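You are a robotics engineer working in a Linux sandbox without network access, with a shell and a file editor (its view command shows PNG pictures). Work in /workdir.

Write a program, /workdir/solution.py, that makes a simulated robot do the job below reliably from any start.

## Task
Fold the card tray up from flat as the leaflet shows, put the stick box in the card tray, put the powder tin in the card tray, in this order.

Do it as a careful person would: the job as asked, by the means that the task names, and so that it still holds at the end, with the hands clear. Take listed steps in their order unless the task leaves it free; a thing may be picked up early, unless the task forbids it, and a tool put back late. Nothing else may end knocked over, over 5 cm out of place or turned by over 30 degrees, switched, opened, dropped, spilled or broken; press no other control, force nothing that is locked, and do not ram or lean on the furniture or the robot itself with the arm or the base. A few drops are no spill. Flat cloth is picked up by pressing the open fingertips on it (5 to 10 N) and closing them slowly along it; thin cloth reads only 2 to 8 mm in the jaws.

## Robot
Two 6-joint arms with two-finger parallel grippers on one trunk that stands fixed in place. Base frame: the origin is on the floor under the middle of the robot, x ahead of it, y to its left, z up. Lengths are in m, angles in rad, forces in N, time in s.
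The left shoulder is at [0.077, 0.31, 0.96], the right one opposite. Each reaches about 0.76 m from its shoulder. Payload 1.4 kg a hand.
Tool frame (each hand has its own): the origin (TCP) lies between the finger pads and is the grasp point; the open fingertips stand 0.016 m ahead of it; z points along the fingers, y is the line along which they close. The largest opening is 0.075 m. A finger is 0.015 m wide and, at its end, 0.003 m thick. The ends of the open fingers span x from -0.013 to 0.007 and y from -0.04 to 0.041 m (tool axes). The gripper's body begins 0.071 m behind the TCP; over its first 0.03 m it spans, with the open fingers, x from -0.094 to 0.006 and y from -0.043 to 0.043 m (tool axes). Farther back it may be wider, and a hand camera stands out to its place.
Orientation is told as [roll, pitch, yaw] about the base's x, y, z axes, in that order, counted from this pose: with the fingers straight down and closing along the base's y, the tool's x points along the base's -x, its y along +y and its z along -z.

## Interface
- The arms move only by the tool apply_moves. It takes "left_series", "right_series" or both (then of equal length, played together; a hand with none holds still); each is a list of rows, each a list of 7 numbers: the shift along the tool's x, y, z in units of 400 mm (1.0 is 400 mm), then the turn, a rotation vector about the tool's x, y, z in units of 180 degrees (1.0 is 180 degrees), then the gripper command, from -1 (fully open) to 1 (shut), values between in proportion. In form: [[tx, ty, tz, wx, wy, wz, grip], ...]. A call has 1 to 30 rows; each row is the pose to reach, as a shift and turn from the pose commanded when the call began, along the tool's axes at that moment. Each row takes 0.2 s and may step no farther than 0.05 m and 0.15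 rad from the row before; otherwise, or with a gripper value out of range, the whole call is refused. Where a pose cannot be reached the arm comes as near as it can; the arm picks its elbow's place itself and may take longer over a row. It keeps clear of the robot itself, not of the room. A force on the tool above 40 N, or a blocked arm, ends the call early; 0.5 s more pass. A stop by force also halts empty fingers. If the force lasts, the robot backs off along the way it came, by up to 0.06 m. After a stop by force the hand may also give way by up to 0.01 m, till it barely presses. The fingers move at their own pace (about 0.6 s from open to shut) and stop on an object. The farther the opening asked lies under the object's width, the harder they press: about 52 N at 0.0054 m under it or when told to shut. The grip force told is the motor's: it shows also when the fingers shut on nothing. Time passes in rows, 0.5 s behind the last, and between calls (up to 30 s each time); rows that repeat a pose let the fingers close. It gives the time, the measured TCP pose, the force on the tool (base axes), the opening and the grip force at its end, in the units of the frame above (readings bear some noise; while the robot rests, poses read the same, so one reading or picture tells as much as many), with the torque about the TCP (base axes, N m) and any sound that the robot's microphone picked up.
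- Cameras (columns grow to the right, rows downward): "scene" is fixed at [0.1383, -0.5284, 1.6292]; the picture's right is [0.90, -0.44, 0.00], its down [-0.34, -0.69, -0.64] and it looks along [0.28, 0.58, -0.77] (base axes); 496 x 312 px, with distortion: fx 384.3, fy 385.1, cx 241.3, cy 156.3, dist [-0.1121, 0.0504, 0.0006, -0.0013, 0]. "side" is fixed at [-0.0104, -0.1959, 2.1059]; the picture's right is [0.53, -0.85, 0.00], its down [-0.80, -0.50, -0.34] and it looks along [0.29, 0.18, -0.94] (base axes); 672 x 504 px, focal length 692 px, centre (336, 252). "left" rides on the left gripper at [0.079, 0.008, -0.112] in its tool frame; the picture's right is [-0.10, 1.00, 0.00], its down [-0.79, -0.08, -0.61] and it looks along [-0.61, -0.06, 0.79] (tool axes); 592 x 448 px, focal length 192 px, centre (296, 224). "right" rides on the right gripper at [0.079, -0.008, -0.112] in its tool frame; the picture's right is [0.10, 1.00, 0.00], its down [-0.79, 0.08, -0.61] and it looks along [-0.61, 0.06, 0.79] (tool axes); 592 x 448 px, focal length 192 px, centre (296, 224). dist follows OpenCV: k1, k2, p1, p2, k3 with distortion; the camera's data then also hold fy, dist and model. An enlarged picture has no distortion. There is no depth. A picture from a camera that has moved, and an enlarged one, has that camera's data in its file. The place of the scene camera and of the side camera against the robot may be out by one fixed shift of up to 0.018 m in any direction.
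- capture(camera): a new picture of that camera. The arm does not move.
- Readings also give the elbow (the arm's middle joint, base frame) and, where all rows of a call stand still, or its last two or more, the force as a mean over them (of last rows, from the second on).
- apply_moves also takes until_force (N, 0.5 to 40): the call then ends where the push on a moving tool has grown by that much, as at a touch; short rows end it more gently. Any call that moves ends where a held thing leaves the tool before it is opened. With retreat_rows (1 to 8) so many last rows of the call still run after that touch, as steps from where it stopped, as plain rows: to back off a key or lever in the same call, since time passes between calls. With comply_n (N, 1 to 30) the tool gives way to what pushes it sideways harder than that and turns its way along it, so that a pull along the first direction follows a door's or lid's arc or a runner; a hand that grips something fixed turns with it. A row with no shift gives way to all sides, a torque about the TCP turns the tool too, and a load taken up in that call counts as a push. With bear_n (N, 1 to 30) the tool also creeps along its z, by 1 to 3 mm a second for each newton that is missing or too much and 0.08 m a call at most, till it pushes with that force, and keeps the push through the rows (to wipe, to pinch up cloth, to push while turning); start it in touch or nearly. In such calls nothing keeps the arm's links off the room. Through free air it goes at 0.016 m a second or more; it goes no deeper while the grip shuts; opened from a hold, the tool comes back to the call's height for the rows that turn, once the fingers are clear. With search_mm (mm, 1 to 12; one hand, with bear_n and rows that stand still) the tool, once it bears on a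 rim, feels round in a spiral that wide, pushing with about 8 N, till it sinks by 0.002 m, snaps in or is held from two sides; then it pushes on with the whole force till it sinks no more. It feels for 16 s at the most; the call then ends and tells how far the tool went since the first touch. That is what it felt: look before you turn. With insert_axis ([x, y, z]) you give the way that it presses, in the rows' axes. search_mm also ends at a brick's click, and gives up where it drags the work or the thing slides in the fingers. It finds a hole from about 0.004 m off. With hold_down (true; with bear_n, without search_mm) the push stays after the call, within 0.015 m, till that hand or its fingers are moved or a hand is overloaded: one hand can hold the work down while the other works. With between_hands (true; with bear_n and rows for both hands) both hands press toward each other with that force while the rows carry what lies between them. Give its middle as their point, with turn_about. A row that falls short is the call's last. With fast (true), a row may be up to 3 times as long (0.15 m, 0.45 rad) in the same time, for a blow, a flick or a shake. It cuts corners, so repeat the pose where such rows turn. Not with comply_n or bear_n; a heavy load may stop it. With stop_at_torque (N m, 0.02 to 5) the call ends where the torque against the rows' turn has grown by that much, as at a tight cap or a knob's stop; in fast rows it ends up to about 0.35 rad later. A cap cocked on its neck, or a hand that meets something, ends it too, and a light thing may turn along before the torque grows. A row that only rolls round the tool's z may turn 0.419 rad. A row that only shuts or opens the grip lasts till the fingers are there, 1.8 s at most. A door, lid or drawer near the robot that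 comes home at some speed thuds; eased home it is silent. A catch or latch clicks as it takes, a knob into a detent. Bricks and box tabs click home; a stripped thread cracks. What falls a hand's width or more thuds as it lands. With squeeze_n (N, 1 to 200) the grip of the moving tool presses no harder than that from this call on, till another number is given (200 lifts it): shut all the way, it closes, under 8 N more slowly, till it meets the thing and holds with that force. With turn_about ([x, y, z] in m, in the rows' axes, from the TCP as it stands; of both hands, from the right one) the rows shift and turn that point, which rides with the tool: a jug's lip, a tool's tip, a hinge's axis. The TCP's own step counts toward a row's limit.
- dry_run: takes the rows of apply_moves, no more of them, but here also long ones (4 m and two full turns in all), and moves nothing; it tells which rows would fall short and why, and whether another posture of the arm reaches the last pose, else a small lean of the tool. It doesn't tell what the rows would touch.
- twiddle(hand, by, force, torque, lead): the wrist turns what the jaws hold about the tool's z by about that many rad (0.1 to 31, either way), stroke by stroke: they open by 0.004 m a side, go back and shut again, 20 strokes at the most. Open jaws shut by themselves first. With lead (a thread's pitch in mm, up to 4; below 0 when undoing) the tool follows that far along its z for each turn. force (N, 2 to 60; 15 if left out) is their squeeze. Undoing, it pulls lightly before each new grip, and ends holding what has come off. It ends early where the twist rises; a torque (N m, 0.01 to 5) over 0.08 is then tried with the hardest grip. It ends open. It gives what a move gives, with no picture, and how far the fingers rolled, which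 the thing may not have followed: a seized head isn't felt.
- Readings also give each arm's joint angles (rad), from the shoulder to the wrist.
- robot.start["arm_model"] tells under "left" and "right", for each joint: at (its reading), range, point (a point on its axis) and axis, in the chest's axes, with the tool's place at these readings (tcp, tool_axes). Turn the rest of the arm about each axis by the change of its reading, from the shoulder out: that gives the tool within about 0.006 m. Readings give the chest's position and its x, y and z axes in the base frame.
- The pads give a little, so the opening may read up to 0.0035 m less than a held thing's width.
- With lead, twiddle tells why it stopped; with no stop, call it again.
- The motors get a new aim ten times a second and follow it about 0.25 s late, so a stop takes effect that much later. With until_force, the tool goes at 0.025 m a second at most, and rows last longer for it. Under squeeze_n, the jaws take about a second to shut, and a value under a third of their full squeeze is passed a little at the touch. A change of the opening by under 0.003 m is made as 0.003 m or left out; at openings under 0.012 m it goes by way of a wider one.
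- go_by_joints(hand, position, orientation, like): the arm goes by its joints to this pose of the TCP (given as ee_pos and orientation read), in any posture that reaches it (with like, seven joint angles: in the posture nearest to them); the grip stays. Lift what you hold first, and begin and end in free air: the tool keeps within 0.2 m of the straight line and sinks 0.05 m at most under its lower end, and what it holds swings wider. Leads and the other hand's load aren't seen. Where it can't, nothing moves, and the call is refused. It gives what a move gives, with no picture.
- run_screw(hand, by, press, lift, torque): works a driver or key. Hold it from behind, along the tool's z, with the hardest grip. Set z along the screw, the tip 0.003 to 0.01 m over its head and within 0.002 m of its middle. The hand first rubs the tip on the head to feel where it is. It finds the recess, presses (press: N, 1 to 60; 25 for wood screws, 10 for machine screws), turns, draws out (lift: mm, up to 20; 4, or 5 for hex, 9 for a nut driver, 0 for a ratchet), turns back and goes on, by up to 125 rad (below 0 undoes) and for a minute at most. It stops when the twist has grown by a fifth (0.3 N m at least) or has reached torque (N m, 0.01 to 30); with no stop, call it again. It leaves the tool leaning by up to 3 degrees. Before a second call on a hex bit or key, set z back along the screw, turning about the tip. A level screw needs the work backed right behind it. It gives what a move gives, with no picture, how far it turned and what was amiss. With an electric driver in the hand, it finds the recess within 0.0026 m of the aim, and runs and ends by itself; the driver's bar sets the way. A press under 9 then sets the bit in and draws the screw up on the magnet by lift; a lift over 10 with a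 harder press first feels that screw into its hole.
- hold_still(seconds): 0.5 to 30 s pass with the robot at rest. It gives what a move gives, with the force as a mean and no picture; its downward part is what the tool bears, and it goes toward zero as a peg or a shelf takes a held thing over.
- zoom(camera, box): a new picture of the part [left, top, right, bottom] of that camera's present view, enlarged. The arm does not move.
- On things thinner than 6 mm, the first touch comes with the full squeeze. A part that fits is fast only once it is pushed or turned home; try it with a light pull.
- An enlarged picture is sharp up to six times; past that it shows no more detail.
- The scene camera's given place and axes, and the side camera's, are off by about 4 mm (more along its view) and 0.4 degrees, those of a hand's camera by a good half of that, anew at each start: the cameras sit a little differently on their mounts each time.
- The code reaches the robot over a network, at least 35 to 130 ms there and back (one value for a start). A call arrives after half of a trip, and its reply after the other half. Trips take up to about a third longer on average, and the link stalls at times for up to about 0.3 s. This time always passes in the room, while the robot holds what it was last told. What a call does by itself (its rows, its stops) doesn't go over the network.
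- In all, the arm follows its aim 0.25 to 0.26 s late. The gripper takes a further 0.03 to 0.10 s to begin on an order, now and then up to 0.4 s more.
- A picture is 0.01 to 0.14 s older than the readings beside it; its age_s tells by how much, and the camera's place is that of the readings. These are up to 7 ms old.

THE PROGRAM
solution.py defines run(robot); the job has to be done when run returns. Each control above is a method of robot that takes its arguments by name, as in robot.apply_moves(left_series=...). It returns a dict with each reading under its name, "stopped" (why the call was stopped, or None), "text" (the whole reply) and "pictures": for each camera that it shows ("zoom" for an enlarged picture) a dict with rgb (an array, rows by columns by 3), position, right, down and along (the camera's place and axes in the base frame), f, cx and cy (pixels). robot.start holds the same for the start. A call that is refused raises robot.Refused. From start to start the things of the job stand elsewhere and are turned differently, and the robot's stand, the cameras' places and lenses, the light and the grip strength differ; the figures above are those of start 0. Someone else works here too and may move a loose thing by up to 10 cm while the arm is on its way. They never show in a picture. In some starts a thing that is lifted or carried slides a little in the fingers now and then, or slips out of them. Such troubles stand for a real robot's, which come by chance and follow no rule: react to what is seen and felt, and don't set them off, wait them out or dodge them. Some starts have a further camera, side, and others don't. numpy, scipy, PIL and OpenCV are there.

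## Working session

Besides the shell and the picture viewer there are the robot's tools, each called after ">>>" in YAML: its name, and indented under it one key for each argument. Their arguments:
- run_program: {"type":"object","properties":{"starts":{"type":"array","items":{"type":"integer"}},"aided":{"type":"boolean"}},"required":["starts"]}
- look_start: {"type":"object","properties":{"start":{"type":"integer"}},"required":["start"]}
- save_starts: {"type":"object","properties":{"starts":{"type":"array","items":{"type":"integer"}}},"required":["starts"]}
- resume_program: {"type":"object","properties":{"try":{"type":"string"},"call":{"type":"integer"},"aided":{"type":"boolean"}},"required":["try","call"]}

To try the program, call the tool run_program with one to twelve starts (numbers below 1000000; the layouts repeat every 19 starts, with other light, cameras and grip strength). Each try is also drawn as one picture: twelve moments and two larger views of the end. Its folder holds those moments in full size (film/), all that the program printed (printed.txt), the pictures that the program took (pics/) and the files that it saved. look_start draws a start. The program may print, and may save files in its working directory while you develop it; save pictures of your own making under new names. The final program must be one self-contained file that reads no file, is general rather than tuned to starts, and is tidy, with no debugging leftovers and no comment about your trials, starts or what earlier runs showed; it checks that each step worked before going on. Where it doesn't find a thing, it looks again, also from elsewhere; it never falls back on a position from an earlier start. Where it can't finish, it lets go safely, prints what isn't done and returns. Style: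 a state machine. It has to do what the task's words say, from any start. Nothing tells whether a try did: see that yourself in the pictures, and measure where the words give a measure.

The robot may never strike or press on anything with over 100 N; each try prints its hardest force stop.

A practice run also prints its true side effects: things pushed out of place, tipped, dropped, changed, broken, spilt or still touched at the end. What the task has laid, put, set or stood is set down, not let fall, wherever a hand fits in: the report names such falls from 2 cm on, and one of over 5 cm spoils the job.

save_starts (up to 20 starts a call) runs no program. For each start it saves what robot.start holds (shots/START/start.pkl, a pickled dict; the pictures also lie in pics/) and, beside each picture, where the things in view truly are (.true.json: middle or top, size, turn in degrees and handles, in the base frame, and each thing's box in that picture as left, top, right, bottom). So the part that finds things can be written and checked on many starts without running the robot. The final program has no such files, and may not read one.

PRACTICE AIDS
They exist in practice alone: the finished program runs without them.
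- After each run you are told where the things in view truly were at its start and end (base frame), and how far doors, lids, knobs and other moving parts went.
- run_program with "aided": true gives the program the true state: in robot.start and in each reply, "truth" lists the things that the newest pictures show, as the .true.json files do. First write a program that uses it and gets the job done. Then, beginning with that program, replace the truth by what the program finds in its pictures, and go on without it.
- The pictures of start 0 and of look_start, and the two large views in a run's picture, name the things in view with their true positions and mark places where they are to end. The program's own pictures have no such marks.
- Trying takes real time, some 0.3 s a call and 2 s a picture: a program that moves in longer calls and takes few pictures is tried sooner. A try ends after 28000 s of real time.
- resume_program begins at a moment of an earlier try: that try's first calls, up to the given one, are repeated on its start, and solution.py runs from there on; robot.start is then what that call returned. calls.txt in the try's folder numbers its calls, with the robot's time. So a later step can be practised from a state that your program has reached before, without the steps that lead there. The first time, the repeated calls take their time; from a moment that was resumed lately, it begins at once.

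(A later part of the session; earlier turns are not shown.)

```bash
cd /workdir && cat src/a_geom.py
```

```text
"""Folds the card tray up from flat, then puts the stick box and the powder tin in it.

One hand pins the tray's floor while the other catches a flap by its edge and folds it well past
square, because the creases spring back. Strokes are written in the tray's frame, in mm: u to the
right along the long walls, v away from the robot, z up from the table.
"""
import contextlib
import itertools
import math
from collections import Counter, namedtuple

import cv2
import numpy as np
from scipy.linalg import block_diag
from scipy.spatial.distance import cdist
from scipy.spatial.transform import Rotation

LEFT, RIGHT = HANDS = ('left', 'right')
END = {LEFT: -1, RIGHT: 1}
OTHER = {LEFT: RIGHT, RIGHT: LEFT}
U, V, Z = np.eye(3)
DOWN = np.diag([-1.0, 1.0, -1.0])
TIP = np.array([-5.0, 0.0, 16.0])
OPEN = 75.0
GENTLE, FIRM = 10, 200


class Trouble(Exception):
    """A step went wrong; the hands have to let go and look again."""


class Blocked(Trouble):
    """An arm could not go the way that was planned."""


def vec(*values):
    return np.array(values, float)


def turn(rotvec):
    return Rotation.from_rotvec(rotvec).as_matrix()


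def rotvec(matrix):
    return Rotation.from_matrix(matrix).as_rotvec()


def yawed(degrees):
    return turn(Z * math.radians(degrees))


def apply(matrices, vectors):
    return (matrices @ vectors[..., None])[..., 0]


def unit(vectors):
    return vectors / (np.linalg.norm(vectors, axis=-1, keepdims=True) + 1e-12)


def heading(direction):
    return math.degrees(math.atan2(direction[1], direction[0]))


def swung(start, toward, degrees):
    """The direction that lies so many degrees from `start` on the way to `toward`."""
    return start * math.cos(math.radians(degrees)) + toward * math.sin(math.radians(degrees))


def stance(web, lean=(0, 0, 0)):
    """Fingers down, their web heading `web` degrees, the wrist tipped along `lean` (degrees)."""
    return turn(np.cross(Z, np.radians(lean))) @ yawed(web) @ DOWN


# ---------------------------------------------------------------------------------- the arms

UPPER_ARM, FOREARM, FOREARM_BEND, WRIST = 0.264, 0.2522, 0.2402, 0.0706
WRIST_TO_TCP = vec(0.0445, 0, 0.1679)
SHOULDER = {LEFT: vec(0.06, 0.3, 0.96), RIGHT: vec(0.06, -0.3, 0.96)}
JOINT_LOW = vec(-2.5, -1.536, 0.45, -1.536, -1.536, -2.059)
JOINT_HIGH = vec(2.5, 2.059, 3.054, 1.536, 1.536, 2.059)
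JOINT_STIFFNESS = vec(80, 80, 80, 10, 10, 10)
JOINT_STICKING = np.radians([0.3, 0.85, 0.5, 0.6, 0.55, 0.55])

# Balls that cover a hand: x, y, z and radius in tool mm, and which way each slides as it opens.
FINGER_BALLS = [(x, side * y, z, r, side) for x, y, z, r in (
    (-5, 2, 10, 6), (-10, 4, -8, 11), (-8, 8, -32, 12), (-28, 8, -32, 12),
    (-8, 15, -58, 14), (-50, 12, -56, 14), (-86, 18, -64, 13)) for side in (1, -1)]
HAND_BALLS = np.array(
    FINGER_BALLS
    + [(x, side * 71, -70, 11, -side) for x in (-19, -52, -85) for side in (1, -1)]
    + [(x, side * 32, -90, 17, 0) for x in (-14, -47, -80) for side in (1, -1)]
    + [(-44.5, 0, -120, 31, 0), (-44.5, 0, -160, 31, 0), (84, 0, -128, 20, 0), (35, 0, -135, 12, 0)], float)
RADII = np.r_[HAND_BALLS[:, 3], 30, 28, 28, 40, 40, 40, 40, 44] / 1000


def joints(hand, pos, rot):
    """Joint angles for TCP poses; a pose out of reach gives angles out of range."""
    w = pos - rot @ WRIST_TO_TCP - SHOULDER[hand]
    base = np.arctan2(w[..., 1], w[..., 0])
    c, s = np.cos(base)[..., None], np.sin(base)[..., None]
    ahead, across = c * rot[..., 0, :] + s * rot[..., 1, :], c * rot[..., 1, :] - s * rot[..., 0, :]
    pitch = np.arctan2(ahead[..., 2], rot[..., 2, 2]) % (2 * math.pi)
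    out = np.hypot(w[..., 0], w[..., 1]) - 0.02 - WRIST * np.sin(pitch)
    up = w[..., 2] - WRIST * np.cos(pitch)
    stretch = (out ** 2 + up ** 2 - UPPER_ARM ** 2 - FOREARM ** 2) / (2 * UPPER_ARM * FOREARM)
    bend = np.arccos(np.clip(stretch, -1, 1)) - 3 * np.maximum(stretch - 1, 0)
    lift = np.arctan2(out, up) - np.arctan2(FOREARM * np.sin(bend), UPPER_ARM + FOREARM * np.cos(bend))
    elbow = bend + FOREARM_BEND
    return np.stack([base, lift, elbow, pitch - lift - elbow, np.arcsin(np.clip(across[..., 2], -1, 1)),
                     np.arctan2(-across[..., 0], across[..., 1])], -1)


def limbs(hand, q):
    """For joint angles: a point on each joint's axis, the axes, and the TCP's pose."""
    q = np.moveaxis(q, -1, 0)[..., None]
    ahead = np.cos(q[0]) * U + np.sin(q[0]) * V
    across = np.cos(q[0]) * V - np.sin(q[0]) * U

    def along(angle):
        return ahead * np.sin(angle) + Z * np.cos(angle)

    pitch = q[1] + q[2] + q[3]
    base = SHOULDER[hand] + 0 * ahead
    shoulder = base + 0.02 * ahead
    elbow = shoulder + UPPER_ARM * along(q[1])
    cuff = elbow + FOREARM * along(q[1] + q[2] - FOREARM_BEND)
    wrist = cuff + WRIST * along(pitch)
    x, z = along(pitch + math.pi / 2), along(pitch) * np.cos(q[4]) + across * np.sin(q[4])
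    y = np.cross(z, x)
    rot = np.stack([x * np.cos(q[5]) - y * np.sin(q[5]), x * np.sin(q[5]) + y * np.cos(q[5]), z], -1)
    return (np.stack([base, shoulder, elbow, cuff, wrist, wrist], -2),
            np.stack([Z + 0 * z, across, across, across, -x, -z], -2), wrist + rot @ WRIST_TO_TCP, rot)


def strained(hand, q, wrench):
    """The angles to ask of the soft joints so that they stand at q while the tool gives that wrench."""
    points, axes, pos, _ = limbs(hand, q)
    torque = apply(np.cross(axes, pos[..., None, :] - points), wrench[..., :3]) + apply(axes, wrench[..., 3:])
    return q + torque / JOINT_STIFFNESS


def fault_slopes(hand, pos, rot):
    """How a hand's fingertips shift (mm) and turn (degrees) against their reading with each fault of the arms.

    An arm has 18 faults: a passing shift and turn, a steady shift and turn, and an offset of each joint.
    """
    points, axes = limbs(hand, joints(hand, pos, rot))[:2]
    swing = np.cross(axes, np.radians(1000 * (pos - points) + rot @ TIP))
    return np.kron([hand == each for each in HANDS], np.hstack([np.eye(6), np.eye(6), np.hstack([swing, axes]).T]))


def joint_room(q):
    return np.minimum(q - JOINT_LOW, JOINT_HIGH - q).min(-1)


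def within_range(q):
    return np.clip(q, JOINT_LOW, JOINT_HIGH)


def arm_balls(hand, q, opening):
    """Centres of the balls that cover the hand and the forearm."""
    points, axes, pos, rot = limbs(hand, q)
    local = HAND_BALLS[:, :3] + (np.asarray(opening)[..., None] * HAND_BALLS[:, 4] / 2)[..., None] * V
    elbow, cuff, wrist = (points[..., k:k + 1, :] for k in (2, 3, 4))
    motor = cuff + (wrist - cuff) * vec([1.1], [1.05], [0.7]) + axes[..., 4:5, :] * vec([0.044], [0.081], [0.081])
    return np.concatenate([pos[..., None, :] + local @ np.swapaxes(rot, -1, -2) / 1000, motor,
                           elbow + (cuff - elbow) * np.linspace(0.2, 1.08, 5)[:, None]], -2)


def arm_covers(hand, q, opening, margin):
    """Clouds of points round the convex parts of an arm: each finger, the gripper, then the rest."""
    spokes = unit(np.array(list(itertools.product((-1, 0, 1), repeat=3))))
    clouds = arm_balls(hand, q, opening)[:, None] + (RADII + margin)[:, None, None] * spokes
    parts = np.s_[0:14:2, 1:14:2, 14:26, 26:28, 28:30, 30:33, 33:]
    return [clouds[part].reshape(-1, 3) for part in parts]


def arm_gap(balls, others):
    """Least distance between one arm's balls and any of the other arm's postures."""
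    others = others.reshape(-1, 3)
    apart = cdist(balls.reshape(-1, 3), others) - np.resize(RADII, len(others))
    return (apart.min(-1).reshape(balls.shape[:-1]) - RADII).min(-1)


Goal = namedtuple('Goal', 'pos rot opening wrench', defaults=(np.zeros(6),))


class Arms:
    """Moves the hands, aiming past each goal by what the soft, sticky joints will lose."""

    def __init__(self, robot):
        self.robot, self.reading = robot, robot.start
        self.goal, self.sent, self.sticking = {}, {}, {}
        self.squeeze, self.clicks = dict.fromkeys(HANDS, FIRM), 0
        for hand in HANDS:
            self.settle(hand, OPEN)

    def call(self, control, **arguments):
        try:
            reply = getattr(self.robot, control)(**arguments)
        except self.robot.Refused as refusal:
            raise Trouble(f'{control} was refused: {refusal}') from None
        if 'left_ee_pos' in reply:
            self.reading = reply
        self.clicks += str(reply.get('heard')).count('click')
        return reply

    def pose(self, hand):
        rot = Rotation.from_euler('xyz', self.reading[hand + '_orientation']).as_matrix()
        return vec(*self.reading[hand + '_ee_pos']), rot @ DOWN

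    def opening(self, hand):
        return min(max(1000 * self.reading[hand + '_grip_width'], 0), OPEN)

    def settle(self, hand, opening):
        """Goes on from the measured pose; a joint that was forced past its end is eased back first."""
        q = joints(hand, *self.pose(hand))
        self.goal[hand] = self.sent[hand] = Goal(*limbs(hand, within_range(q))[2:], opening)
        self.sticking[hand] = np.zeros(6)
        if joint_room(q) < 0:
            self.anchor(hand)

    @staticmethod
    def line(a, b, pace):
        """Rows from one goal straight to the next, `pace` mm apart at most."""
        spin = rotvec(a.rot.T @ b.rot)
        count = math.ceil(max(1, 1000 * np.linalg.norm(b.pos - a.pos) / pace,
                              np.linalg.norm(spin) / min(0.14, pace / 90) + np.linalg.norm((b.wrench - a.wrench)[:3]) / 3))
        return [Goal(a.pos + (b.pos - a.pos) * k, a.rot @ turn(spin * k), b.opening,
                     a.wrench + (b.wrench - a.wrench) * k) for k in np.arange(1, count + 1) / count]

    def aim(self, hand, goal):
        before, q = (joints(hand, g.pos, g.rot) for g in (self.goal[hand], goal))
        self.goal[hand] = goal
        self.sticking[hand] = np.clip(self.sticking[hand] + (q - before) / 0.004, -1, 1)
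        q = strained(hand, q, goal.wrench) + self.sticking[hand] * JOINT_STICKING
        return Goal(*limbs(hand, within_range(q))[2:], goal.opening)

    def play(self, hand, rows):
        if any(math.dist(limbs(hand, within_range(joints(hand, *goal[:2])))[2], goal.pos) > 0.02 for goal in rows):
            raise Blocked(f'the {hand} arm does not reach that far')
        path = [self.sent[hand]]
        for goal in rows:
            path += self.line(path[-1], self.aim(hand, goal), 45)
        for first in range(1, len(path), 30):
            start, aims = path[first - 1], path[first:first + 30]
            series = [np.r_[start.rot.T @ (g.pos - start.pos) / 0.4, rotvec(start.rot.T @ g.rot) / math.pi,
                            1 - 2 * g.opening / OPEN].tolist() for g in aims]
            reply = self.call('apply_moves', **{hand + '_series': series}, squeeze_n=self.squeeze[hand])
            self.sent[hand] = aims[-1]
            if reply['stopped'] or 'out of reach' in reply['text']:
                for each in HANDS:
                    self.settle(each, self.opening(each) * (self.sent[each].opening > 0))
                raise Blocked(f'the {hand} arm stopped short: {reply["stopped"] or "out of reach"}')

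    def nudge(self, hand, shift=0 * Z, opening=None, pace=15):
        """Stops pushing and moves by `shift` mm, leaning the hand if it would not reach otherwise."""
        goal = self.goal[hand]
        leans = vec(*(lean * swung(U, V, way) for lean in range(0, 40, 3) for way in range(0, 360, 30)))
        pos, rots = goal.pos + shift / 1000, turn(np.radians(leans)) @ goal.rot
        rot = rots[np.minimum(joint_room(joints(hand, pos, rots)), 0).argmax()]
        self.play(hand, self.line(goal, Goal(pos, rot, goal.opening if opening is None else opening), pace))

    def anchor(self, hand):
        """Rows are relative to a command that stops and releases can shift; this sets it again."""
        pos, rot = self.sent[hand][:2]
        self.call('go_by_joints', hand=hand, position=pos.tolist(), like=self.reading[hand + '_joint angles'],
                  orientation=Rotation.from_matrix(rot @ DOWN).as_euler('xyz').tolist())

    def held_up(self, hand):
        """How far, in mm, what the hand rests on keeps it above its goal."""
        return 1000 * (self.pose(hand)[0] - self.goal[hand].pos) * Z

    def holds(self, hand):
        return self.goal[hand].opening == 0 and self.opening(hand) > 0.8


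# ---------------------------------------------------------------------------------- the tray

CARD = 3.0
FLOOR_U, FLOOR_V, EAR_U, INSIDE_U = 108.3, 66.4, 104.8, 99
WALL, OUTER, TOP, INNER = 58.7, 58.05, 6.7, 57.25
FLAP = OUTER + TOP + INNER
EAR_OUTLINE = ((0, 3.9), (0, 56.9), (38.8, 54.2), (63.4, 41.1), (63.4, 7.6), (59.7, 3.9))
FLAPS = {su: [(name, su) for name in ('outer', 'top', 'inner')] for su in (-1, 1)}
PARTS = [[('wall', sv)] for sv in (-1, 1)] + [[('ear', su, sv)] for su in (-1, 1) for sv in (-1, 1)] + list(FLAPS.values())
HINGES = sum(PARTS, [])

Frame = namedtuple('Frame', 'pos rot')
Block = namedtuple('Block', 'pos rot half')
Panel = namedtuple('Panel', 'corners axes')


def panels(folds):
    """The blank's panels, in the tray's frame and in metres, for fold angles in degrees."""
    found = {}

    def add(name, origin, flat, up, angle, hinge, outline):
        axes = np.array([swung(flat, up, angle), hinge, swung(flat, up, angle + 90)]).T
        found[name] = Panel((origin + Z * CARD / 2 + np.array(outline) @ axes[:, :2].T) / 1000, axes)

    def strip(length, root, end):
        return (0, root), (length, end), (length, -end), (0, -root)

    add(('floor',), -U * FLOOR_U, U, Z, 0, V, strip(2 * FLOOR_U, FLOOR_V, FLOOR_V))
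    for sv in (-1, 1):
        rise, inward = (swung(sv * V, Z, folds['wall', sv] + more) for more in (0, 90))
        add(('wall', sv), sv * V * FLOOR_V, sv * V, Z, folds['wall', sv], U, strip(WALL, 106.2, 106.2))
        for su in (-1, 1):
            root = vec(su * EAR_U, sv * FLOOR_V, 0)
            add(('ear', su, sv), root, su * U, inward, folds['ear', su, sv], rise, EAR_OUTLINE)
    for su in (-1, 1):
        origin, angle = su * U * FLOOR_U, 0
        for name, length, root, end in (('outer', OUTER, 68, 68), ('top', TOP, 64.3, 64), ('inner', INNER, 64, 61.3)):
            angle += folds[name, su]
            add((name, su), origin, su * U, Z, angle, V, strip(length, root, end))
            origin = origin + swung(su * U, Z, angle) * length
    return found


# Points along the edges of the flat blank's panels.
BLANK = np.vstack([np.linspace(corners, np.roll(corners, 1, 0), 4, endpoint=False).reshape(-1, 3)
                   for corners, _ in panels(dict.fromkeys(HINGES, 0)).values()])


def panel_blocks(tray, folds):
    """Blocks, in the base frame, round the panels that stand off the table."""
    blocks = {}
    for name, (corners, axes) in panels(folds).items():
        if corners[:, 2].max() > 0.01:
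            low, high = (corners @ axes).min(0), (corners @ axes).max(0)
            blocks[name] = Block(tray.pos + tray.rot @ axes @ (low + high) / 2, tray.rot @ axes, (high - low) / 2)
    return blocks


def block_gap(points, block):
    outside = np.abs((points - block.pos) @ block.rot) - block.half
    return np.linalg.norm(np.maximum(outside, 0), axis=-1) + np.minimum(outside.max(-1), 0)
```

```bash
cd /workdir && cat src/c_plan.py
```

```text
# ---------------------------------------------------------------------------------- strokes

# `point` (tool mm) goes to `at` (tray mm) at `pace` mm a row, pushes with `force`, then waits.
Way = namedtuple('Way', 'at stance opening point force pace wait', defaults=(TIP, 0 * Z, 20, 0))
Stroke = namedtuple('Stroke', 'cost hand ways')
Plan = namedtuple('Plan', 'score room hand ways pin')
NO_ERROR = np.zeros(6)
BASE = Frame(0 * Z, np.eye(3))
FINGER_FLEX = 0.8
PIN_FORCE = 20
CARD_FRICTION = 0.4
ROOMY = 20
CREASED, HALF_UP = 12, 34
TRUNK = Block(0.835 * Z, np.eye(3), vec(0.158, 1, 0.028)), Block(1.1 * Z, np.eye(3), vec(0.125, 1, 0.25))
# Points on the two edges of the shut fingers, from their tip.
BLADE = np.array([(x, side * (3 + up / 10 + up ** 2 / 330), -up) for up in range(0, 50, 4)
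                  for x in (7 + up / 18, -8 - up * 0.95) for side in (1, -1)])


def goal_of(tray, way, error=NO_ERROR):
    """The pose to ask of a hand whose fingertips lie off their reading by `error`."""
    rot, force = turn(-np.radians(error[3:])) @ tray.rot @ way.stance, way.force @ tray.rot.T
    flex = FINGER_FLEX * (force - rot[..., 2] * (force * rot[..., 2]).sum(-1, keepdims=True))
    tips = (way.at + apply(way.stance, TIP - way.point)) @ tray.rot.T + flex
    return Goal(tray.pos + (tips - rot @ TIP - error[:3]) / 1000, rot, way.opening,
                np.concatenate([force, np.cross(apply(rot, way.point) / 1000, force)], -1))


def stacked(ways):
    return Way(*map(np.array, zip(*ways)))


def fingertip(hold, toward, opening):
    """The tip's gripping edge on the finger that lies to that side."""
    return TIP + V * np.sign(hold[:, 1] @ toward) * opening / 2


def catch_ways(hinge, out, hold):
    """Gets a finger under a long wall's flat edge and swings it up to 30 degrees about the hinge.

    The fingertip lands on the table, slides lightly up to the edge and presses down beside it. It carries
    the edge by friction, far enough for the crease to keep some of the bend, and then takes a deeper bite.
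    """
    point, length = fingertip(hold, out, OPEN), 2 * FLOOR_V + WALL

    def beside(ahead, up, push=0, down=0, pace=20):
        return Way(hinge + out * (length + ahead) + Z * up, hold, OPEN, point, -Z * down - out * push, pace)

    def carry(angle, pace, push=7, lift=1, wait=0):
        ray = swung(out, Z, angle)
        force = lift * swung(out, Z, angle + 90) - push * ray
        return Way(hinge + ray * length, hold, OPEN, point, force, pace, wait)

    return [beside(10, 90), beside(10, 12), beside(9, -2, pace=2), beside(9, 0, 0, 6),
            beside(0, -3, 9, 1, 1), beside(0, -1, 9, 0, 0.5), beside(0, -3, 5, 12), beside(0, -3, 7, 5, 2),
            carry(0.8, 1), carry(6, 4), carry(17, 8, wait=3), carry(28, 8, wait=3),
            carry(14, 8, lift=0), carry(8, 8, 0, 0), beside(10, 16, pace=8), beside(10, 5, pace=5),
            beside(0, 5, 6, pace=3), carry(10, 4, 6), carry(20, 8, 6), carry(30, 8, 4)]


def slide_strokes(shift):
    """Draws the flat blank along under pressed fingertips; it trails straight behind them, and they lag."""
    way_out = unit(shift)
    shift = shift + 20 * way_out
    spot = way_out / max(abs(way_out[0]) / 100, abs(way_out[1]) / 90, 1e-9) + 2 * Z
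    for hand, web, lean in itertools.product(HANDS, range(0, 181, 30), (0, 15)):
        def at(point, force=0 * Z, pace=15):
            return Way(point, stance(web, lean * way_out), 0, TIP, force, pace)

        yield Stroke(lean / 5, hand, [at(spot + 85 * Z), at(spot + 12 * Z), at(spot, pace=2), at(spot, -10 * Z),
                                      at(spot, 4.5 * way_out - 10 * Z), at(spot + shift, 4.5 * way_out - 10 * Z, 6),
                                      at(spot + shift), at(spot + shift + 85 * Z)])


def grip_ways(u, sv, hold):
    """Comes down over a long wall that is at least half up, and shuts on it."""
    grip = Way(vec(u, sv * FLOOR_V, 24), hold, 0, pace=3, wait=0.5)
    return [Way(grip.at + 22 * sv * V + up * Z, hold, OPEN) for up in (66, 0)] + [grip]


def lift_strokes(sv, folds, lean):
    """Swings the floor up by this wall, about the far wall's crease, and ends with this wall gripped.

    A hand that leans sideways is twisted for the first bite, so that its fingertip's low corner leads.
    """
    out = sv * V
    for hand, u, side in itertools.product(HANDS, (75, 50, 20), (0, 12, 24)):
        twisted, hold = (turn(V * END[hand] * math.radians(side)) @ stance(90 + END[hand] * (90 - sv * twist), lean * out)
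                         for twist in (min(side, 10), 0))
        hinge = vec(END[hand] * u, -sv * FLOOR_V, 0)
        if folds['wall', sv] < HALF_UP:
            ways = catch_ways(hinge, out, twisted)[:14] + catch_ways(hinge, out, hold)[14:]
            arc = (143, 124, OPEN, 4), (115, 138, OPEN, 3), (110, 124, OPEN, 2), (108, 124, 30, 1.5)
        else:
            ways, arc = grip_ways(hinge[0], sv, hold), ((133, 24, 0, 0), (125, 67, 0, 0), (105, 102, 0, 0))
        ways += [Way(hinge + out * ahead + Z * up, hold, opening, fingertip(hold, out, opening), -out * push, 7)
                 for ahead, up, opening, push in arc]
        ways.append(Way(hinge + out * 82 + Z * 124, hold, 0, TIP, -out, 7, 6))
        yield Stroke(side / 4 + (folds['wall', sv] < HALF_UP) * (folds['wall', sv] + 5), hand, ways)


def lifted_floor(tray, sv):
    """The block that the blank fills at the top of the lift."""
    rot = tray.rot @ turn(sv * U * math.radians(52))
    return Block(tray.pos + sv * (0.1 * rot[:, 1] - FLOOR_V / 1000 * tray.rot[:, 1]), rot, vec(0.234, 0.07, 0.002))


def lift_gap(tray, sv):
    """How far the blank stays from the robot's trunk while it is lifted."""
    hinge = -sv * FLOOR_V / 1000 * V
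    points = np.vstack([(BLANK[sv * (BLANK - hinge)[:, 1] > 0] - hinge) @ turn(sv * U * angle).T + hinge
                        for angle in np.radians(range(15, 60, 8))])
    return np.min([block_gap(tray.pos[..., None, :] + points @ tray.rot.T, block) for block in TRUNK], (0, -1))


def drag_strokes(folds):
    """Grips a long wall, to move the tray by it."""
    for hand, sv, u, side in itertools.product(HANDS, (-1, 1), (0, 45), (0, 15, 30)):
        yield Stroke(side / 5 + u / 20 + abs(folds['wall', sv] - 90) / 2, hand,
                     grip_ways(END[hand] * u, sv, stance(90 + 90 * END[hand], END[hand] * side * U)))


def wall_strokes(sv, folds):
    """Pushes a long wall right over; one that still lies low is only stood up, till its crease has eased.

    The edge sticks to the finger, which has to rise faster than it or the wall would jam.
    """
    out, start = sv * V, folds['wall', sv]
    for hand, u, side, lean, gap in itertools.product(HANDS, (80, 55, 30), (0, 15), (10, 0, -8), (OPEN, 36)):
        hold = turn(V * END[hand] * math.radians(side)) @ stance(90 + 90 * END[hand], lean * out)
        finger = swung(Z, out, lean)

        def touch(angle, radius, shift, push=0, opening=OPEN, wait=0):
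            at = vec(END[hand] * u, sv * FLOOR_V, 2) + radius * swung(out, Z, angle) + shift
            return Way(at, hold, opening, fingertip(hold, out, opening),
                       push * swung(out, Z, angle + 90 + max(angle - 120, 0) / 2), 7 if push else 15, wait)

        bite = min(24, WALL * math.sin(math.radians(start - 2)) + OPEN * min(finger @ out, 0))
        ways = [touch(start, WALL, 16 * out - bite * finger + up * Z) for up in (80, 0)]
        for angle in [start, *range(round(start) + 12, 85, 12), 90]:
            depth = min(bite, np.interp(angle, (max(start, 45), 90), (bite, 10)))
            ways.append(touch(angle, WALL, out - depth * finger)._replace(force=-3 * out, pace=5))
        if start < HALF_UP:
            ways.append(ways[-1]._replace(wait=10))
        else:
            ways += [touch(102, 49, 2 * out, 3.5, gap), touch(118, 44, 2 * out, 4.5, gap), touch(135, 42, out + Z, 6, gap),
                     touch(149, 42, out + Z, 15, gap, 15), touch(130, 42, out + Z, 3, gap), touch(105, 42, 2 * (out + Z), 0, gap)]
        ways += [touch(90, radius, 22 * out, 0, gap) for radius in (45, 95)]
        yield Stroke(side / 5 + (10 - lean) / 5 + (24 - bite) / 2, hand, ways)


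def ear_strokes(su, sv, folds, depth):
    """Sweeps an ear in with shut fingers. A touch low down and far out is best: it spares the wall."""
    rise, inward = (swung(sv * V, Z, min(folds['wall', sv], 90) + more) for more in (0, 90))
    root, start = vec(su * EAR_U, sv * FLOOR_V, 0) + 24 * rise, folds['ear', su, sv]
    for web, side, back in itertools.product(range(120, -31, -30), (0, 15, 30), (-8, 0, 12, 24)):
        hold, ways, cost = stance(90 + su * web, (su * side, -back, 0)), [], side / 30 + abs(back) / 24
        blade = BLADE @ hold.T
        blade = blade[blade[:, 2] < 28]
        path = [(start, 14, 66, 0), (start, 14, 0, 0)] + [(angle, 0, 0, 0) for angle in np.linspace(start, 105, 5)]
        for angle, clear, up, wait in path + [(128, 0, 0, 0), (depth, 0, 0, 10), (125, 0, 0, 0), (100, 3, 0, 0),
                                              (80, 8, 0, 0), (80, 8, 66, 0)]:
            along, push = (swung(su * U, inward, angle + more) for more in (0, 90))
            touch = blade[(blade @ push).argmax()]
            at = root + (50 - touch @ along / 2) * along - push * (touch @ push + clear) + Z * up
            ways.append(Way(at, hold, 0, force=push * (not clear), pace=12, wait=wait))
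            cost += (touch[2] / 20 + touch @ push / 8) * (angle < 40) + max(-touch @ along - 12, 0) / 20
        yield Stroke(cost, LEFT if su < 0 else RIGHT, ways)


def end_stances(su, side):
    for back in (0, 10, 20, 30):
        yield back / 4, turn(U * math.radians(back)) @ stance(90, su * side * U)


def on_flap(su, outer, bend, along, off=0):
    """A point of an inner wall, `off` mm before the face that ends up inside the tray."""
    out, top = su * U, min(0.7 * bend, 90)
    return (out * FLOOR_U + Z * CARD / 2 + OUTER * swung(out, Z, outer) + TOP * swung(out, Z, outer + top)
            + along * swung(out, Z, outer + bend) + off * swung(out, Z, outer + bend - 90))


def raise_strokes(su):
    """Scoops an end flap up, stands it against the long walls and breaks its upper crease."""
    out = su * U
    for lean, (cost, upright) in itertools.product((25, 15), end_stances(su, 0)):
        def push(at, force=0, wait=0, lean=lean):
            hold = turn(su * V * math.radians(lean)) @ upright
            return Way(at, hold, OPEN, fingertip(hold, out, OPEN), -out * force, 8 if force else 15, wait)

        def under(angle, bite, clear=0):
            return out * (FLOOR_U + clear) + FLAP * swung(out, Z, angle) - bite * swung(Z, out, lean)

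        ways = [push(under(14, 26, 22) + 80 * Z), push(under(14, 26, 22) + 6 * Z), push(under(14, 26), 1.5)]
        ways += [push(under(angle, bite), 1.5) for angle, bite in ((28, 24), (45, 22), (60, 24), (75, 28))]
        ways += [push(on_flap(su, 88, 12, 25, 2), 2, lean=10), push(on_flap(su, 90, 35, 25, 2), 4, lean=5),
                 push(on_flap(su, 90, 60, 30, 2), 3, 12, 5), push(on_flap(su, 70, 45, 30, 2), lean=5),
                 push(on_flap(su, 50, 30, 30, 12), lean=5), push(on_flap(su, 50, 30, 30, 12) + 50 * Z, lean=5)]
        yield Stroke(cost + (25 - lean) / 2, LEFT if su < 0 else RIGHT, ways)


def roll_strokes(su, folds):
    """Rolls the inner wall over with one finger, then pinches the double wall till its tabs take."""
    out, outer, bend = su * U, folds['outer', su], folds['top', su] + folds['inner', su]
    for cost, upright in end_stances(su, 0):
        def press(outer, bend, off=2, shift=0 * Z, down=0, opening=66, pace=6, along=40, push=0):
            hold = turn(su * V * math.radians(np.clip(115 - outer - bend, 0, 15))) @ upright
            return Way(on_flap(su, outer, bend, along, off) + shift, hold, opening, fingertip(hold, -out, opening),
                       -down * Z - push * out, pace)

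        overhang = max(0, (INNER - 28) * math.cos(math.radians(outer + bend)))
        ways = [press(outer, bend, 2, (overhang + clear) * out + up * Z, pace=15, along=28)
                for clear, up in ((24, 55), (24, 0), (3, 0))]
        for slope, along in ((100, 28), (130, 30), (155, 34), (175, 38)):
            risen = min(outer + 0.48 * (slope - outer - bend), 86)
            if slope > outer + bend:
                ways.append(press(risen, slope - risen, down=1, along=along, push=1))
        ways += [press(86, 112, down=4), press(86, 126, down=4, opening=56)]
        ways += [press(87, 137, 1, down=3, opening=44, pace=4), press(88, 146, 1, down=3, opening=38, pace=4)]
        ways.append(Way(out * (FLOOR_U - 3.3) + Z * 19, upright, 0, pace=8, wait=3))
        yield Stroke(cost, LEFT if su < 0 else RIGHT, ways)


def seat_strokes(su):
    """Presses on a double wall's ridge with both fingertips, which drives its tabs home."""
    hand = LEFT if su < 0 else RIGHT
    for side in (0, 12):
        ridge = Way(vec(su * 104, 0, 62), stance(90 + 90 * su, su * side * U), 40, pace=2)
        above, near = (ridge._replace(at=ridge.at + up * Z, pace=15) for up in (40, 10))
        yield Stroke(side / 3, hand, [above, near, ridge, ridge._replace(force=-26 * Z, wait=6), ridge, above])


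def carry_strokes(name, start, end):
    """Takes the box or the tin from one frame to another: four ways to pick it up, four to set it down."""
    headings = range(0, 360, 180 if name == BOX else 30)
    askew = itertools.product((0, -20, 20, -40, 40), (0, -15, 15)) if name == BOX else [(0, 0)]
    for hand, web, pitch, (skew, roll) in itertools.product(HANDS, headings, (0, -15, 15, -30, -45), askew):
        pitched = turn(V * math.radians(pitch))
        hold = start.rot @ yawed(web + skew) @ turn(U * math.radians(roll)) @ pitched @ DOWN
        point = TIP - (7 if name == BOX else 14) * Z
        middle, loose = Z * (SIZES[name][2] / 2 + 1 + abs(roll) / 4), SIZES[name][1] + 16
        ways = [Way(start.pos + middle + up * Z, hold, opening, point, pace=pace, wait=wait)
                for up, opening, pace, wait in ((75, OPEN, 20, 0), (0, OPEN, 8, 0.5), (0, 0, 8, 1), (95, 0, 10, 0))]
        for end_web in headings[::1 if name == BOX else 3]:
            hold, down = end.rot @ yawed(end_web) @ pitched @ DOWN, end.pos + middle
            yield Stroke(abs(pitch) / 5 + abs(skew) / 4 + abs(roll) / 2, hand, ways + [
                Way(down + 95 * Z, hold, 0, point), Way(down + 12 * Z, hold, 0, point, pace=10),
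                Way(down, hold, 0, point, -2 * Z, 2), Way(down, hold, loose, point, wait=1),
                Way(down + 95 * Z, hold, loose, point, pace=10)])


def pin_ways(across):
    """The ways to pin the card, on lines along the tray that lie at these v."""
    leans = [0 * U] + [tip * swung(U, V, toward) for tip in (14, 28, 40) for toward in range(-210, 31, 30)]
    ways = []
    for web, lean, opening in itertools.product(range(-30, 211, 30), leans, (0, 40)):
        hold = stance(web, lean)
        if opening == 0 or abs(hold[2, 1]) > 0.3:
            point = fingertip(hold, -Z, opening) - U * np.clip(40 * hold[2, 0], -8, 8)
            ways += [Way(vec(u, v, CARD), hold, opening, point, -PIN_FORCE * Z)
                     for u in (-80, -50, -20, 0, 20, 50, 80) for v in across]
    return stacked(ways)


def wall_grips(sides, angle):
    """The ways to hold a long wall at this angle, pressing the tray down by it."""
    ways = []
    for sv, web, side, u in itertools.product(sides, (-1, 1), (-25, -12, 0, 12), (-90, -80, -70, -50, -20, 10, 40)):
        hold = turn(U * sv * math.radians(angle - 90)) @ stance(90 - 90 * web, web * side * U)
        ways.append(Way(vec(web * u, sv * FLOOR_V, 0) + 30 * swung(sv * V, Z, angle), hold, 0, TIP, -14 * Z))
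    return stacked(ways)


FLOOR_PINS = pin_ways((-40, -20, 0, 20))
WALL_PINS = {sv: pin_ways([sv * (FLOOR_V + 25)]) for sv in (-1, 1)}


def same_hold(pins, pin):
    return (abs(pins.at - pin.at) < 4).all(-1) & (abs(pins.stance - pin.stance) < 0.1).all((-1, -2)) & (pins.opening == pin.opening)


def hardest_push(ways):
    return max(ways, key=lambda way: np.linalg.norm(way.force[:2]))


def pin_grip(pins, ways):
    """For each pin, in hundredths, how much of the tray's friction on the table the stroke leaves."""
    push = hardest_push(ways)
    spread = np.hypot(FLOOR_U, FLOOR_V) - (pins.at[:, 0] / 13) ** 2
    twist = np.cross(push.at - pins.at, push.force)[:, 2] / spread
    return 100 - 100 * np.hypot(twist, np.linalg.norm(push.force[:2]) / 3) / (CARD_FRICTION * PIN_FORCE)


def own_room(q, balls):
    """How far, in mm, an arm is from the trunk and its limits; a joint's degree counts as two.

    What is lower than the trunk's beam has had to pass it on the way down.
    """
    passing = np.maximum(balls, (-1, -1, TRUNK[0].pos[2]))
    trunk = (np.minimum(*(block_gap(passing, block) for block in TRUNK)) - RADII)[..., :len(HAND_BALLS)].min(-1)
    longest, length = ((UPPER_ARM + FOREARM) * np.cos((elbow - FOREARM_BEND) / 2) for elbow in (JOINT_LOW[2], q[..., 2]))
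    return np.minimum(1000 * np.minimum(trunk, longest - length), 2 * np.degrees(joint_room(q)))


def between(start, end, share):
    return Frame(start.pos + (end.pos - start.pos) * share, start.rot @ turn(rotvec(start.rot.T @ end.rot) * share))


def apart(tray, other):
    """How far, in mm, the tray's ends move from one place to the other."""
    return 1000 * max(math.dist(*(place.pos + 0.15 * su * place.rot[:, 0] for place in (tray, other))) for su in (-1, 1))


def footprint(name, place):
    return place.pos[..., None, :] + FOOTPRINTS[name] @ place.rot.T / 1000


class World:
    """What is known of the tray, of what stands round it, of the arms' faults, and of ways that have failed."""

    def __init__(self):
        self.tray = self.bench = None
        self.folds = dict.fromkeys(HINGES, 0.0)
        self.things, self.rims, self.failed = {}, [], []
        self.faults = np.zeros(36)

    def latched(self, su):
        outer, top, inner = (self.folds[hinge] for hinge in FLAPS[su])
        return outer > 78 and top + inner > 160

    def folded(self):
        return self.latched(-1) and self.latched(1)

    def wall_angle(self):
        """Long walls are held a little short of upright, which lifts their ears, till an end ties them."""
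        return 90 if self.latched(-1) or self.latched(1) else 86

    def fast_folds(self):
        """The folds that keep their angle whatever brushes them: of latched ends, and of ends never bent."""
        folds = {}
        for su, flap in FLAPS.items():
            if self.latched(su):
                folds |= dict.fromkeys(flap + [('ear', su, -1), ('ear', su, 1)], 90.0)
            elif sum(self.folds[hinge] for hinge in flap) < 8:
                folds |= dict.fromkeys(flap, 0.0)
        return folds

    def on_table(self, points):
        """How far inside the table's edges these points are."""
        return np.min([1 + 0 * points[..., 0]] + [(rim.pos - points) @ rim.rot[:, 1] for rim in self.rims], 0)

    def before_leaflet(self, points):
        leaflet = self.things[LEAFLET]
        return block_gap(points, Block(leaflet.pos + 0.3 * leaflet.rot[:, 1], leaflet.rot, leaflet.half + 0.3 * V))

    def in_tray(self, place):
        """A place on the table, in the tray's frame."""
        return Frame((place.pos - self.tray.pos) @ self.tray.rot * (1000, 1000, 0), self.tray.rot.T @ place.rot)

    def outline(self, name):
        """A thing's footprint in the tray's frame."""
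        return 1000 * (footprint(name, self.things[name]) - self.tray.pos) @ self.tray.rot[:, :2]

    def inside(self, name):
        return (abs(self.outline(name)) < (105, 70)).all()

    def packing_place(self, name):
        """The box goes to the left; the tin goes in the middle of the room that is left beside it."""
        u = -28 if name == BOX else (self.outline(BOX)[:, 0].max() + INSIDE_U) / 2
        return Frame(vec(u, 0, CARD), np.eye(3))

    def out_of_the_way(self, points, bench):
        """The gap from these points to the blank on its way to the bench, and to the fingers at its ends."""
        blocks = [Block(*between(self.tray, bench, share), half) for share in (0.35, 0.7, 1)
                  for half in (vec(0.234, 0.066, 1), vec(0.162, 0.122, 1))]
        blocks.append(Block(bench.pos + 0.02 * bench.rot[:, 1], bench.rot, vec(0.28, 0.04, 1)))
        return np.min([block_gap(points, block) for block in blocks], (0, -1))

    def choose_bench(self):
        """The place for folding: square before the robot, on the table, and clear of other things."""
        def cost(bench):
            def ring(u, v):
                return bench.pos + grid(0 * Z, 1, 1, 1, 0) * (u, v, 0) @ bench.rot.T

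            reach = max(math.dist(SHOULDER[hand][:2], (bench.pos + bench.rot @ (0.08 * END[hand], 0.066, 0))[:2]) for hand in HANDS)
            awkward = np.r_[(bench.pos[:2] - (0.385, 0)) / (0.035, 0.05), heading(bench.rot[:, 1]) / 12,
                            np.minimum([(0.515 - reach) / 0.006, self.on_table(ring(0.11, 0.085)).min() / 0.015,
                                        (ring(0.11, 0.066)[:, 0].min() - 0.29) / 0.015,
                                        (self.before_leaflet(ring(0.165, 0.11)).min() - 0.03) / 0.005], 0)]
            return awkward @ awkward + 2 * len(self.in_the_way(bench, 0.012))

        places = grid(vec(0.41, 0, self.tray.pos[2]), 0.015, 0.09, 0.12, 0)
        benches = sorted((Frame(pos, yawed(yaw)) for pos in places for yaw in range(-114, -65, 6)), key=cost)
        self.bench = next((bench for bench in benches[:40]
                           if all(self.free_place(name, bench)[0] > 0.01 for name in self.in_the_way(bench))), benches[0])

    def lifting_place(self):
        """A place near the bench where the blank, turned as it is, lies clear and can be lifted."""
        places = grid(self.bench.pos, 0.01, 0.12, 0.12, 0)
        outline = places[:, None] + BLANK @ self.tray.rot.T
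        room = np.min([self.before_leaflet(outline)] + [block_gap(outline, self.things[name]) + 0.015 for name in SIZES], (0, -1))
        room = np.minimum(room, np.max([lift_gap(Frame(places, self.tray.rot), sv) - 0.01 for sv in (-1, 1)], 0))
        return Frame(places[np.argmax(np.minimum(room, 0.025) - np.linalg.norm(places - self.bench.pos, axis=1) / 5)], self.tray.rot)

    def in_the_way(self, bench, gap=0.004):
        return [name for name in SIZES if self.out_of_the_way(footprint(name, self.things[name]), bench) < gap]

    def free_place(self, name, bench):
        """The room at the nearest place on the table where this thing is out of the way, and that place."""
        thing, other = self.things[name], self.things[TIN if name == BOX else BOX]
        places, found = grid(thing.pos, 0.01, 0.35, 0.2, 0), []
        for yaw in range(-90, 90, 15) if name == BOX else [0]:
            points = footprint(name, Frame(places, yawed(yaw) @ thing.rot))
            room = np.min([self.out_of_the_way(points, bench), self.on_table(points).min(-1) - 0.005,
                           block_gap(points, Block(*self.tray, vec(0.234, 0.125, 1))).min(-1) + 0.01,
                           self.before_leaflet(points).min(-1) - 0.03, block_gap(points, other).min(-1) - 0.03,
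                           places[:, 0] - 0.25, 0.62 - places[:, 0]], 0)
            scores = np.minimum(room, 0.03) - np.linalg.norm(places - thing.pos, axis=1) / 30 - abs(yaw) / 30000
            found.append((scores.max(), Frame(places[scores.argmax()], yawed(yaw) @ thing.rot)))
        return max(found, key=lambda entry: entry[0])

    def postures(self, hand, ways, obstacles):
        """The room that the arm has at each way, and its balls there: as it truly stands, is aimed, and reads."""
        goal, (_, steady, offsets) = goal_of(self.tray, ways), self.faults.reshape(2, 3, 6)[HANDS.index(hand)]
        read = joints(hand, *goal_of(self.tray, ways, steady)[:2]) - np.radians(offsets)
        q = np.stack([joints(hand, goal.pos, goal.rot), strained(hand, read, goal.wrench), read])
        balls = arm_balls(hand, q, goal.opening)
        return np.minimum(self.clearance(balls[0], obstacles), own_room(q, balls).min(0)), balls

    def obstacles(self, touched=()):
        """Blocks to keep clear of, each with the first ball that has to, and a gap that it is let off."""
        blocks = self.things | panel_blocks(self.tray, self.folds)
        return [(block, len(FINGER_BALLS) * (name in touched), 0.01 * (name in self.folds)) for name, block in blocks.items()]

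    def clearance(self, balls, obstacles):
        """How far, in mm, an arm is from the table and the obstacles."""
        gaps = [(balls[..., 2] - RADII - self.tray.pos[2])[..., 8:]]
        gaps += [(block_gap(balls, block) - RADII + slack)[..., first:] for block, first, slack in obstacles]
        return 1000 * np.concatenate(gaps, -1).min(-1)

    def distrust(self, ways):
        return 8 * sum(same_hold(ways, way) for way in self.failed)

    def plan(self, strokes, pins=None, swept=(), touched=HINGES, held=None):
        """The stroke, and the place for the other hand to pin the tray, that leave most room."""
        ranked, obstacles = [], self.obstacles(touched)
        for cost, hand, ways in strokes:
            room, balls = self.postures(hand, stacked(ways), obstacles)
            pressed = [self.tray.pos + self.tray.rot @ way.at / 1000 for way in ways if way.at[2] < 0]
            room = min(room.min(), ROOMY, *(1000 * self.on_table(point) for point in pressed))
            ranked.append((room, cost + self.distrust(ways[0]), hand, ways, balls))
        ranked.sort(key=lambda entry: entry[1] - entry[0])
        if pins is None:
            room, cost, hand, ways, _ = ranked[0]
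            return Plan(room - cost, room, hand, ways, None)
        best, known = Plan(-math.inf, None, None, None, None), {}
        pins = pins._replace(force=pins.force - hardest_push(ways).force * vec(1, 1, 0) / 2)
        costs = 8 * np.linalg.norm(pins.stance[:, :2, 2], axis=1) + np.abs(pins.at - pins.at.mean(0)) @ vec(0.025, 0.07, 0)
        costs += self.distrust(pins) - (8 * same_hold(pins, held) if held else 0)
        obstacles = self.obstacles(HINGES[:2] if pins.at[0, 2] > 20 else ()) + [(block, 0, 0.01) for block in swept]
        for room, cost, hand, ways, balls in ranked[:12]:
            if room - cost - costs.min() <= best.score:
                break
            if hand not in known:
                known[hand] = self.postures(OTHER[hand], pins, obstacles)
            free, pinning = known[hand]
            nearest = balls[1, np.argmax(END[hand] * balls[1, :, :len(HAND_BALLS), 1].mean(-1))]
            free = np.min([np.minimum(free, room), pin_grip(pins, ways) / 2, 1000 * arm_gap(pinning[0], nearest),
                           END[hand] * (hardest_push(ways).at[0] - pins.at[:, 0]),
                           1000 * self.on_table(self.tray.pos + pins.at @ self.tray.rot.T / 1000)], 0)
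            order = np.argsort(costs - free)
            for some in np.array_split(order, len(order) // 40)[:40]:
                if free[some[0]] - costs[some[0]] - cost <= best.score:
                    break
                gaps = [1000 * arm_gap(standing[some], moving) for standing, moving in zip(pinning, balls[[0, 1, 1]])]
                rooms = np.min([free[some], *gaps], 0)
                pick = np.argmax(rooms - costs[some])
                if rooms[pick] - costs[some[pick]] - cost > best.score:
                    pin = Way(*(field[some[pick]] for field in pins))
                    best = Plan(rooms[pick] - costs[some[pick]] - cost, rooms[pick], hand, ways, pin)
        return best
```

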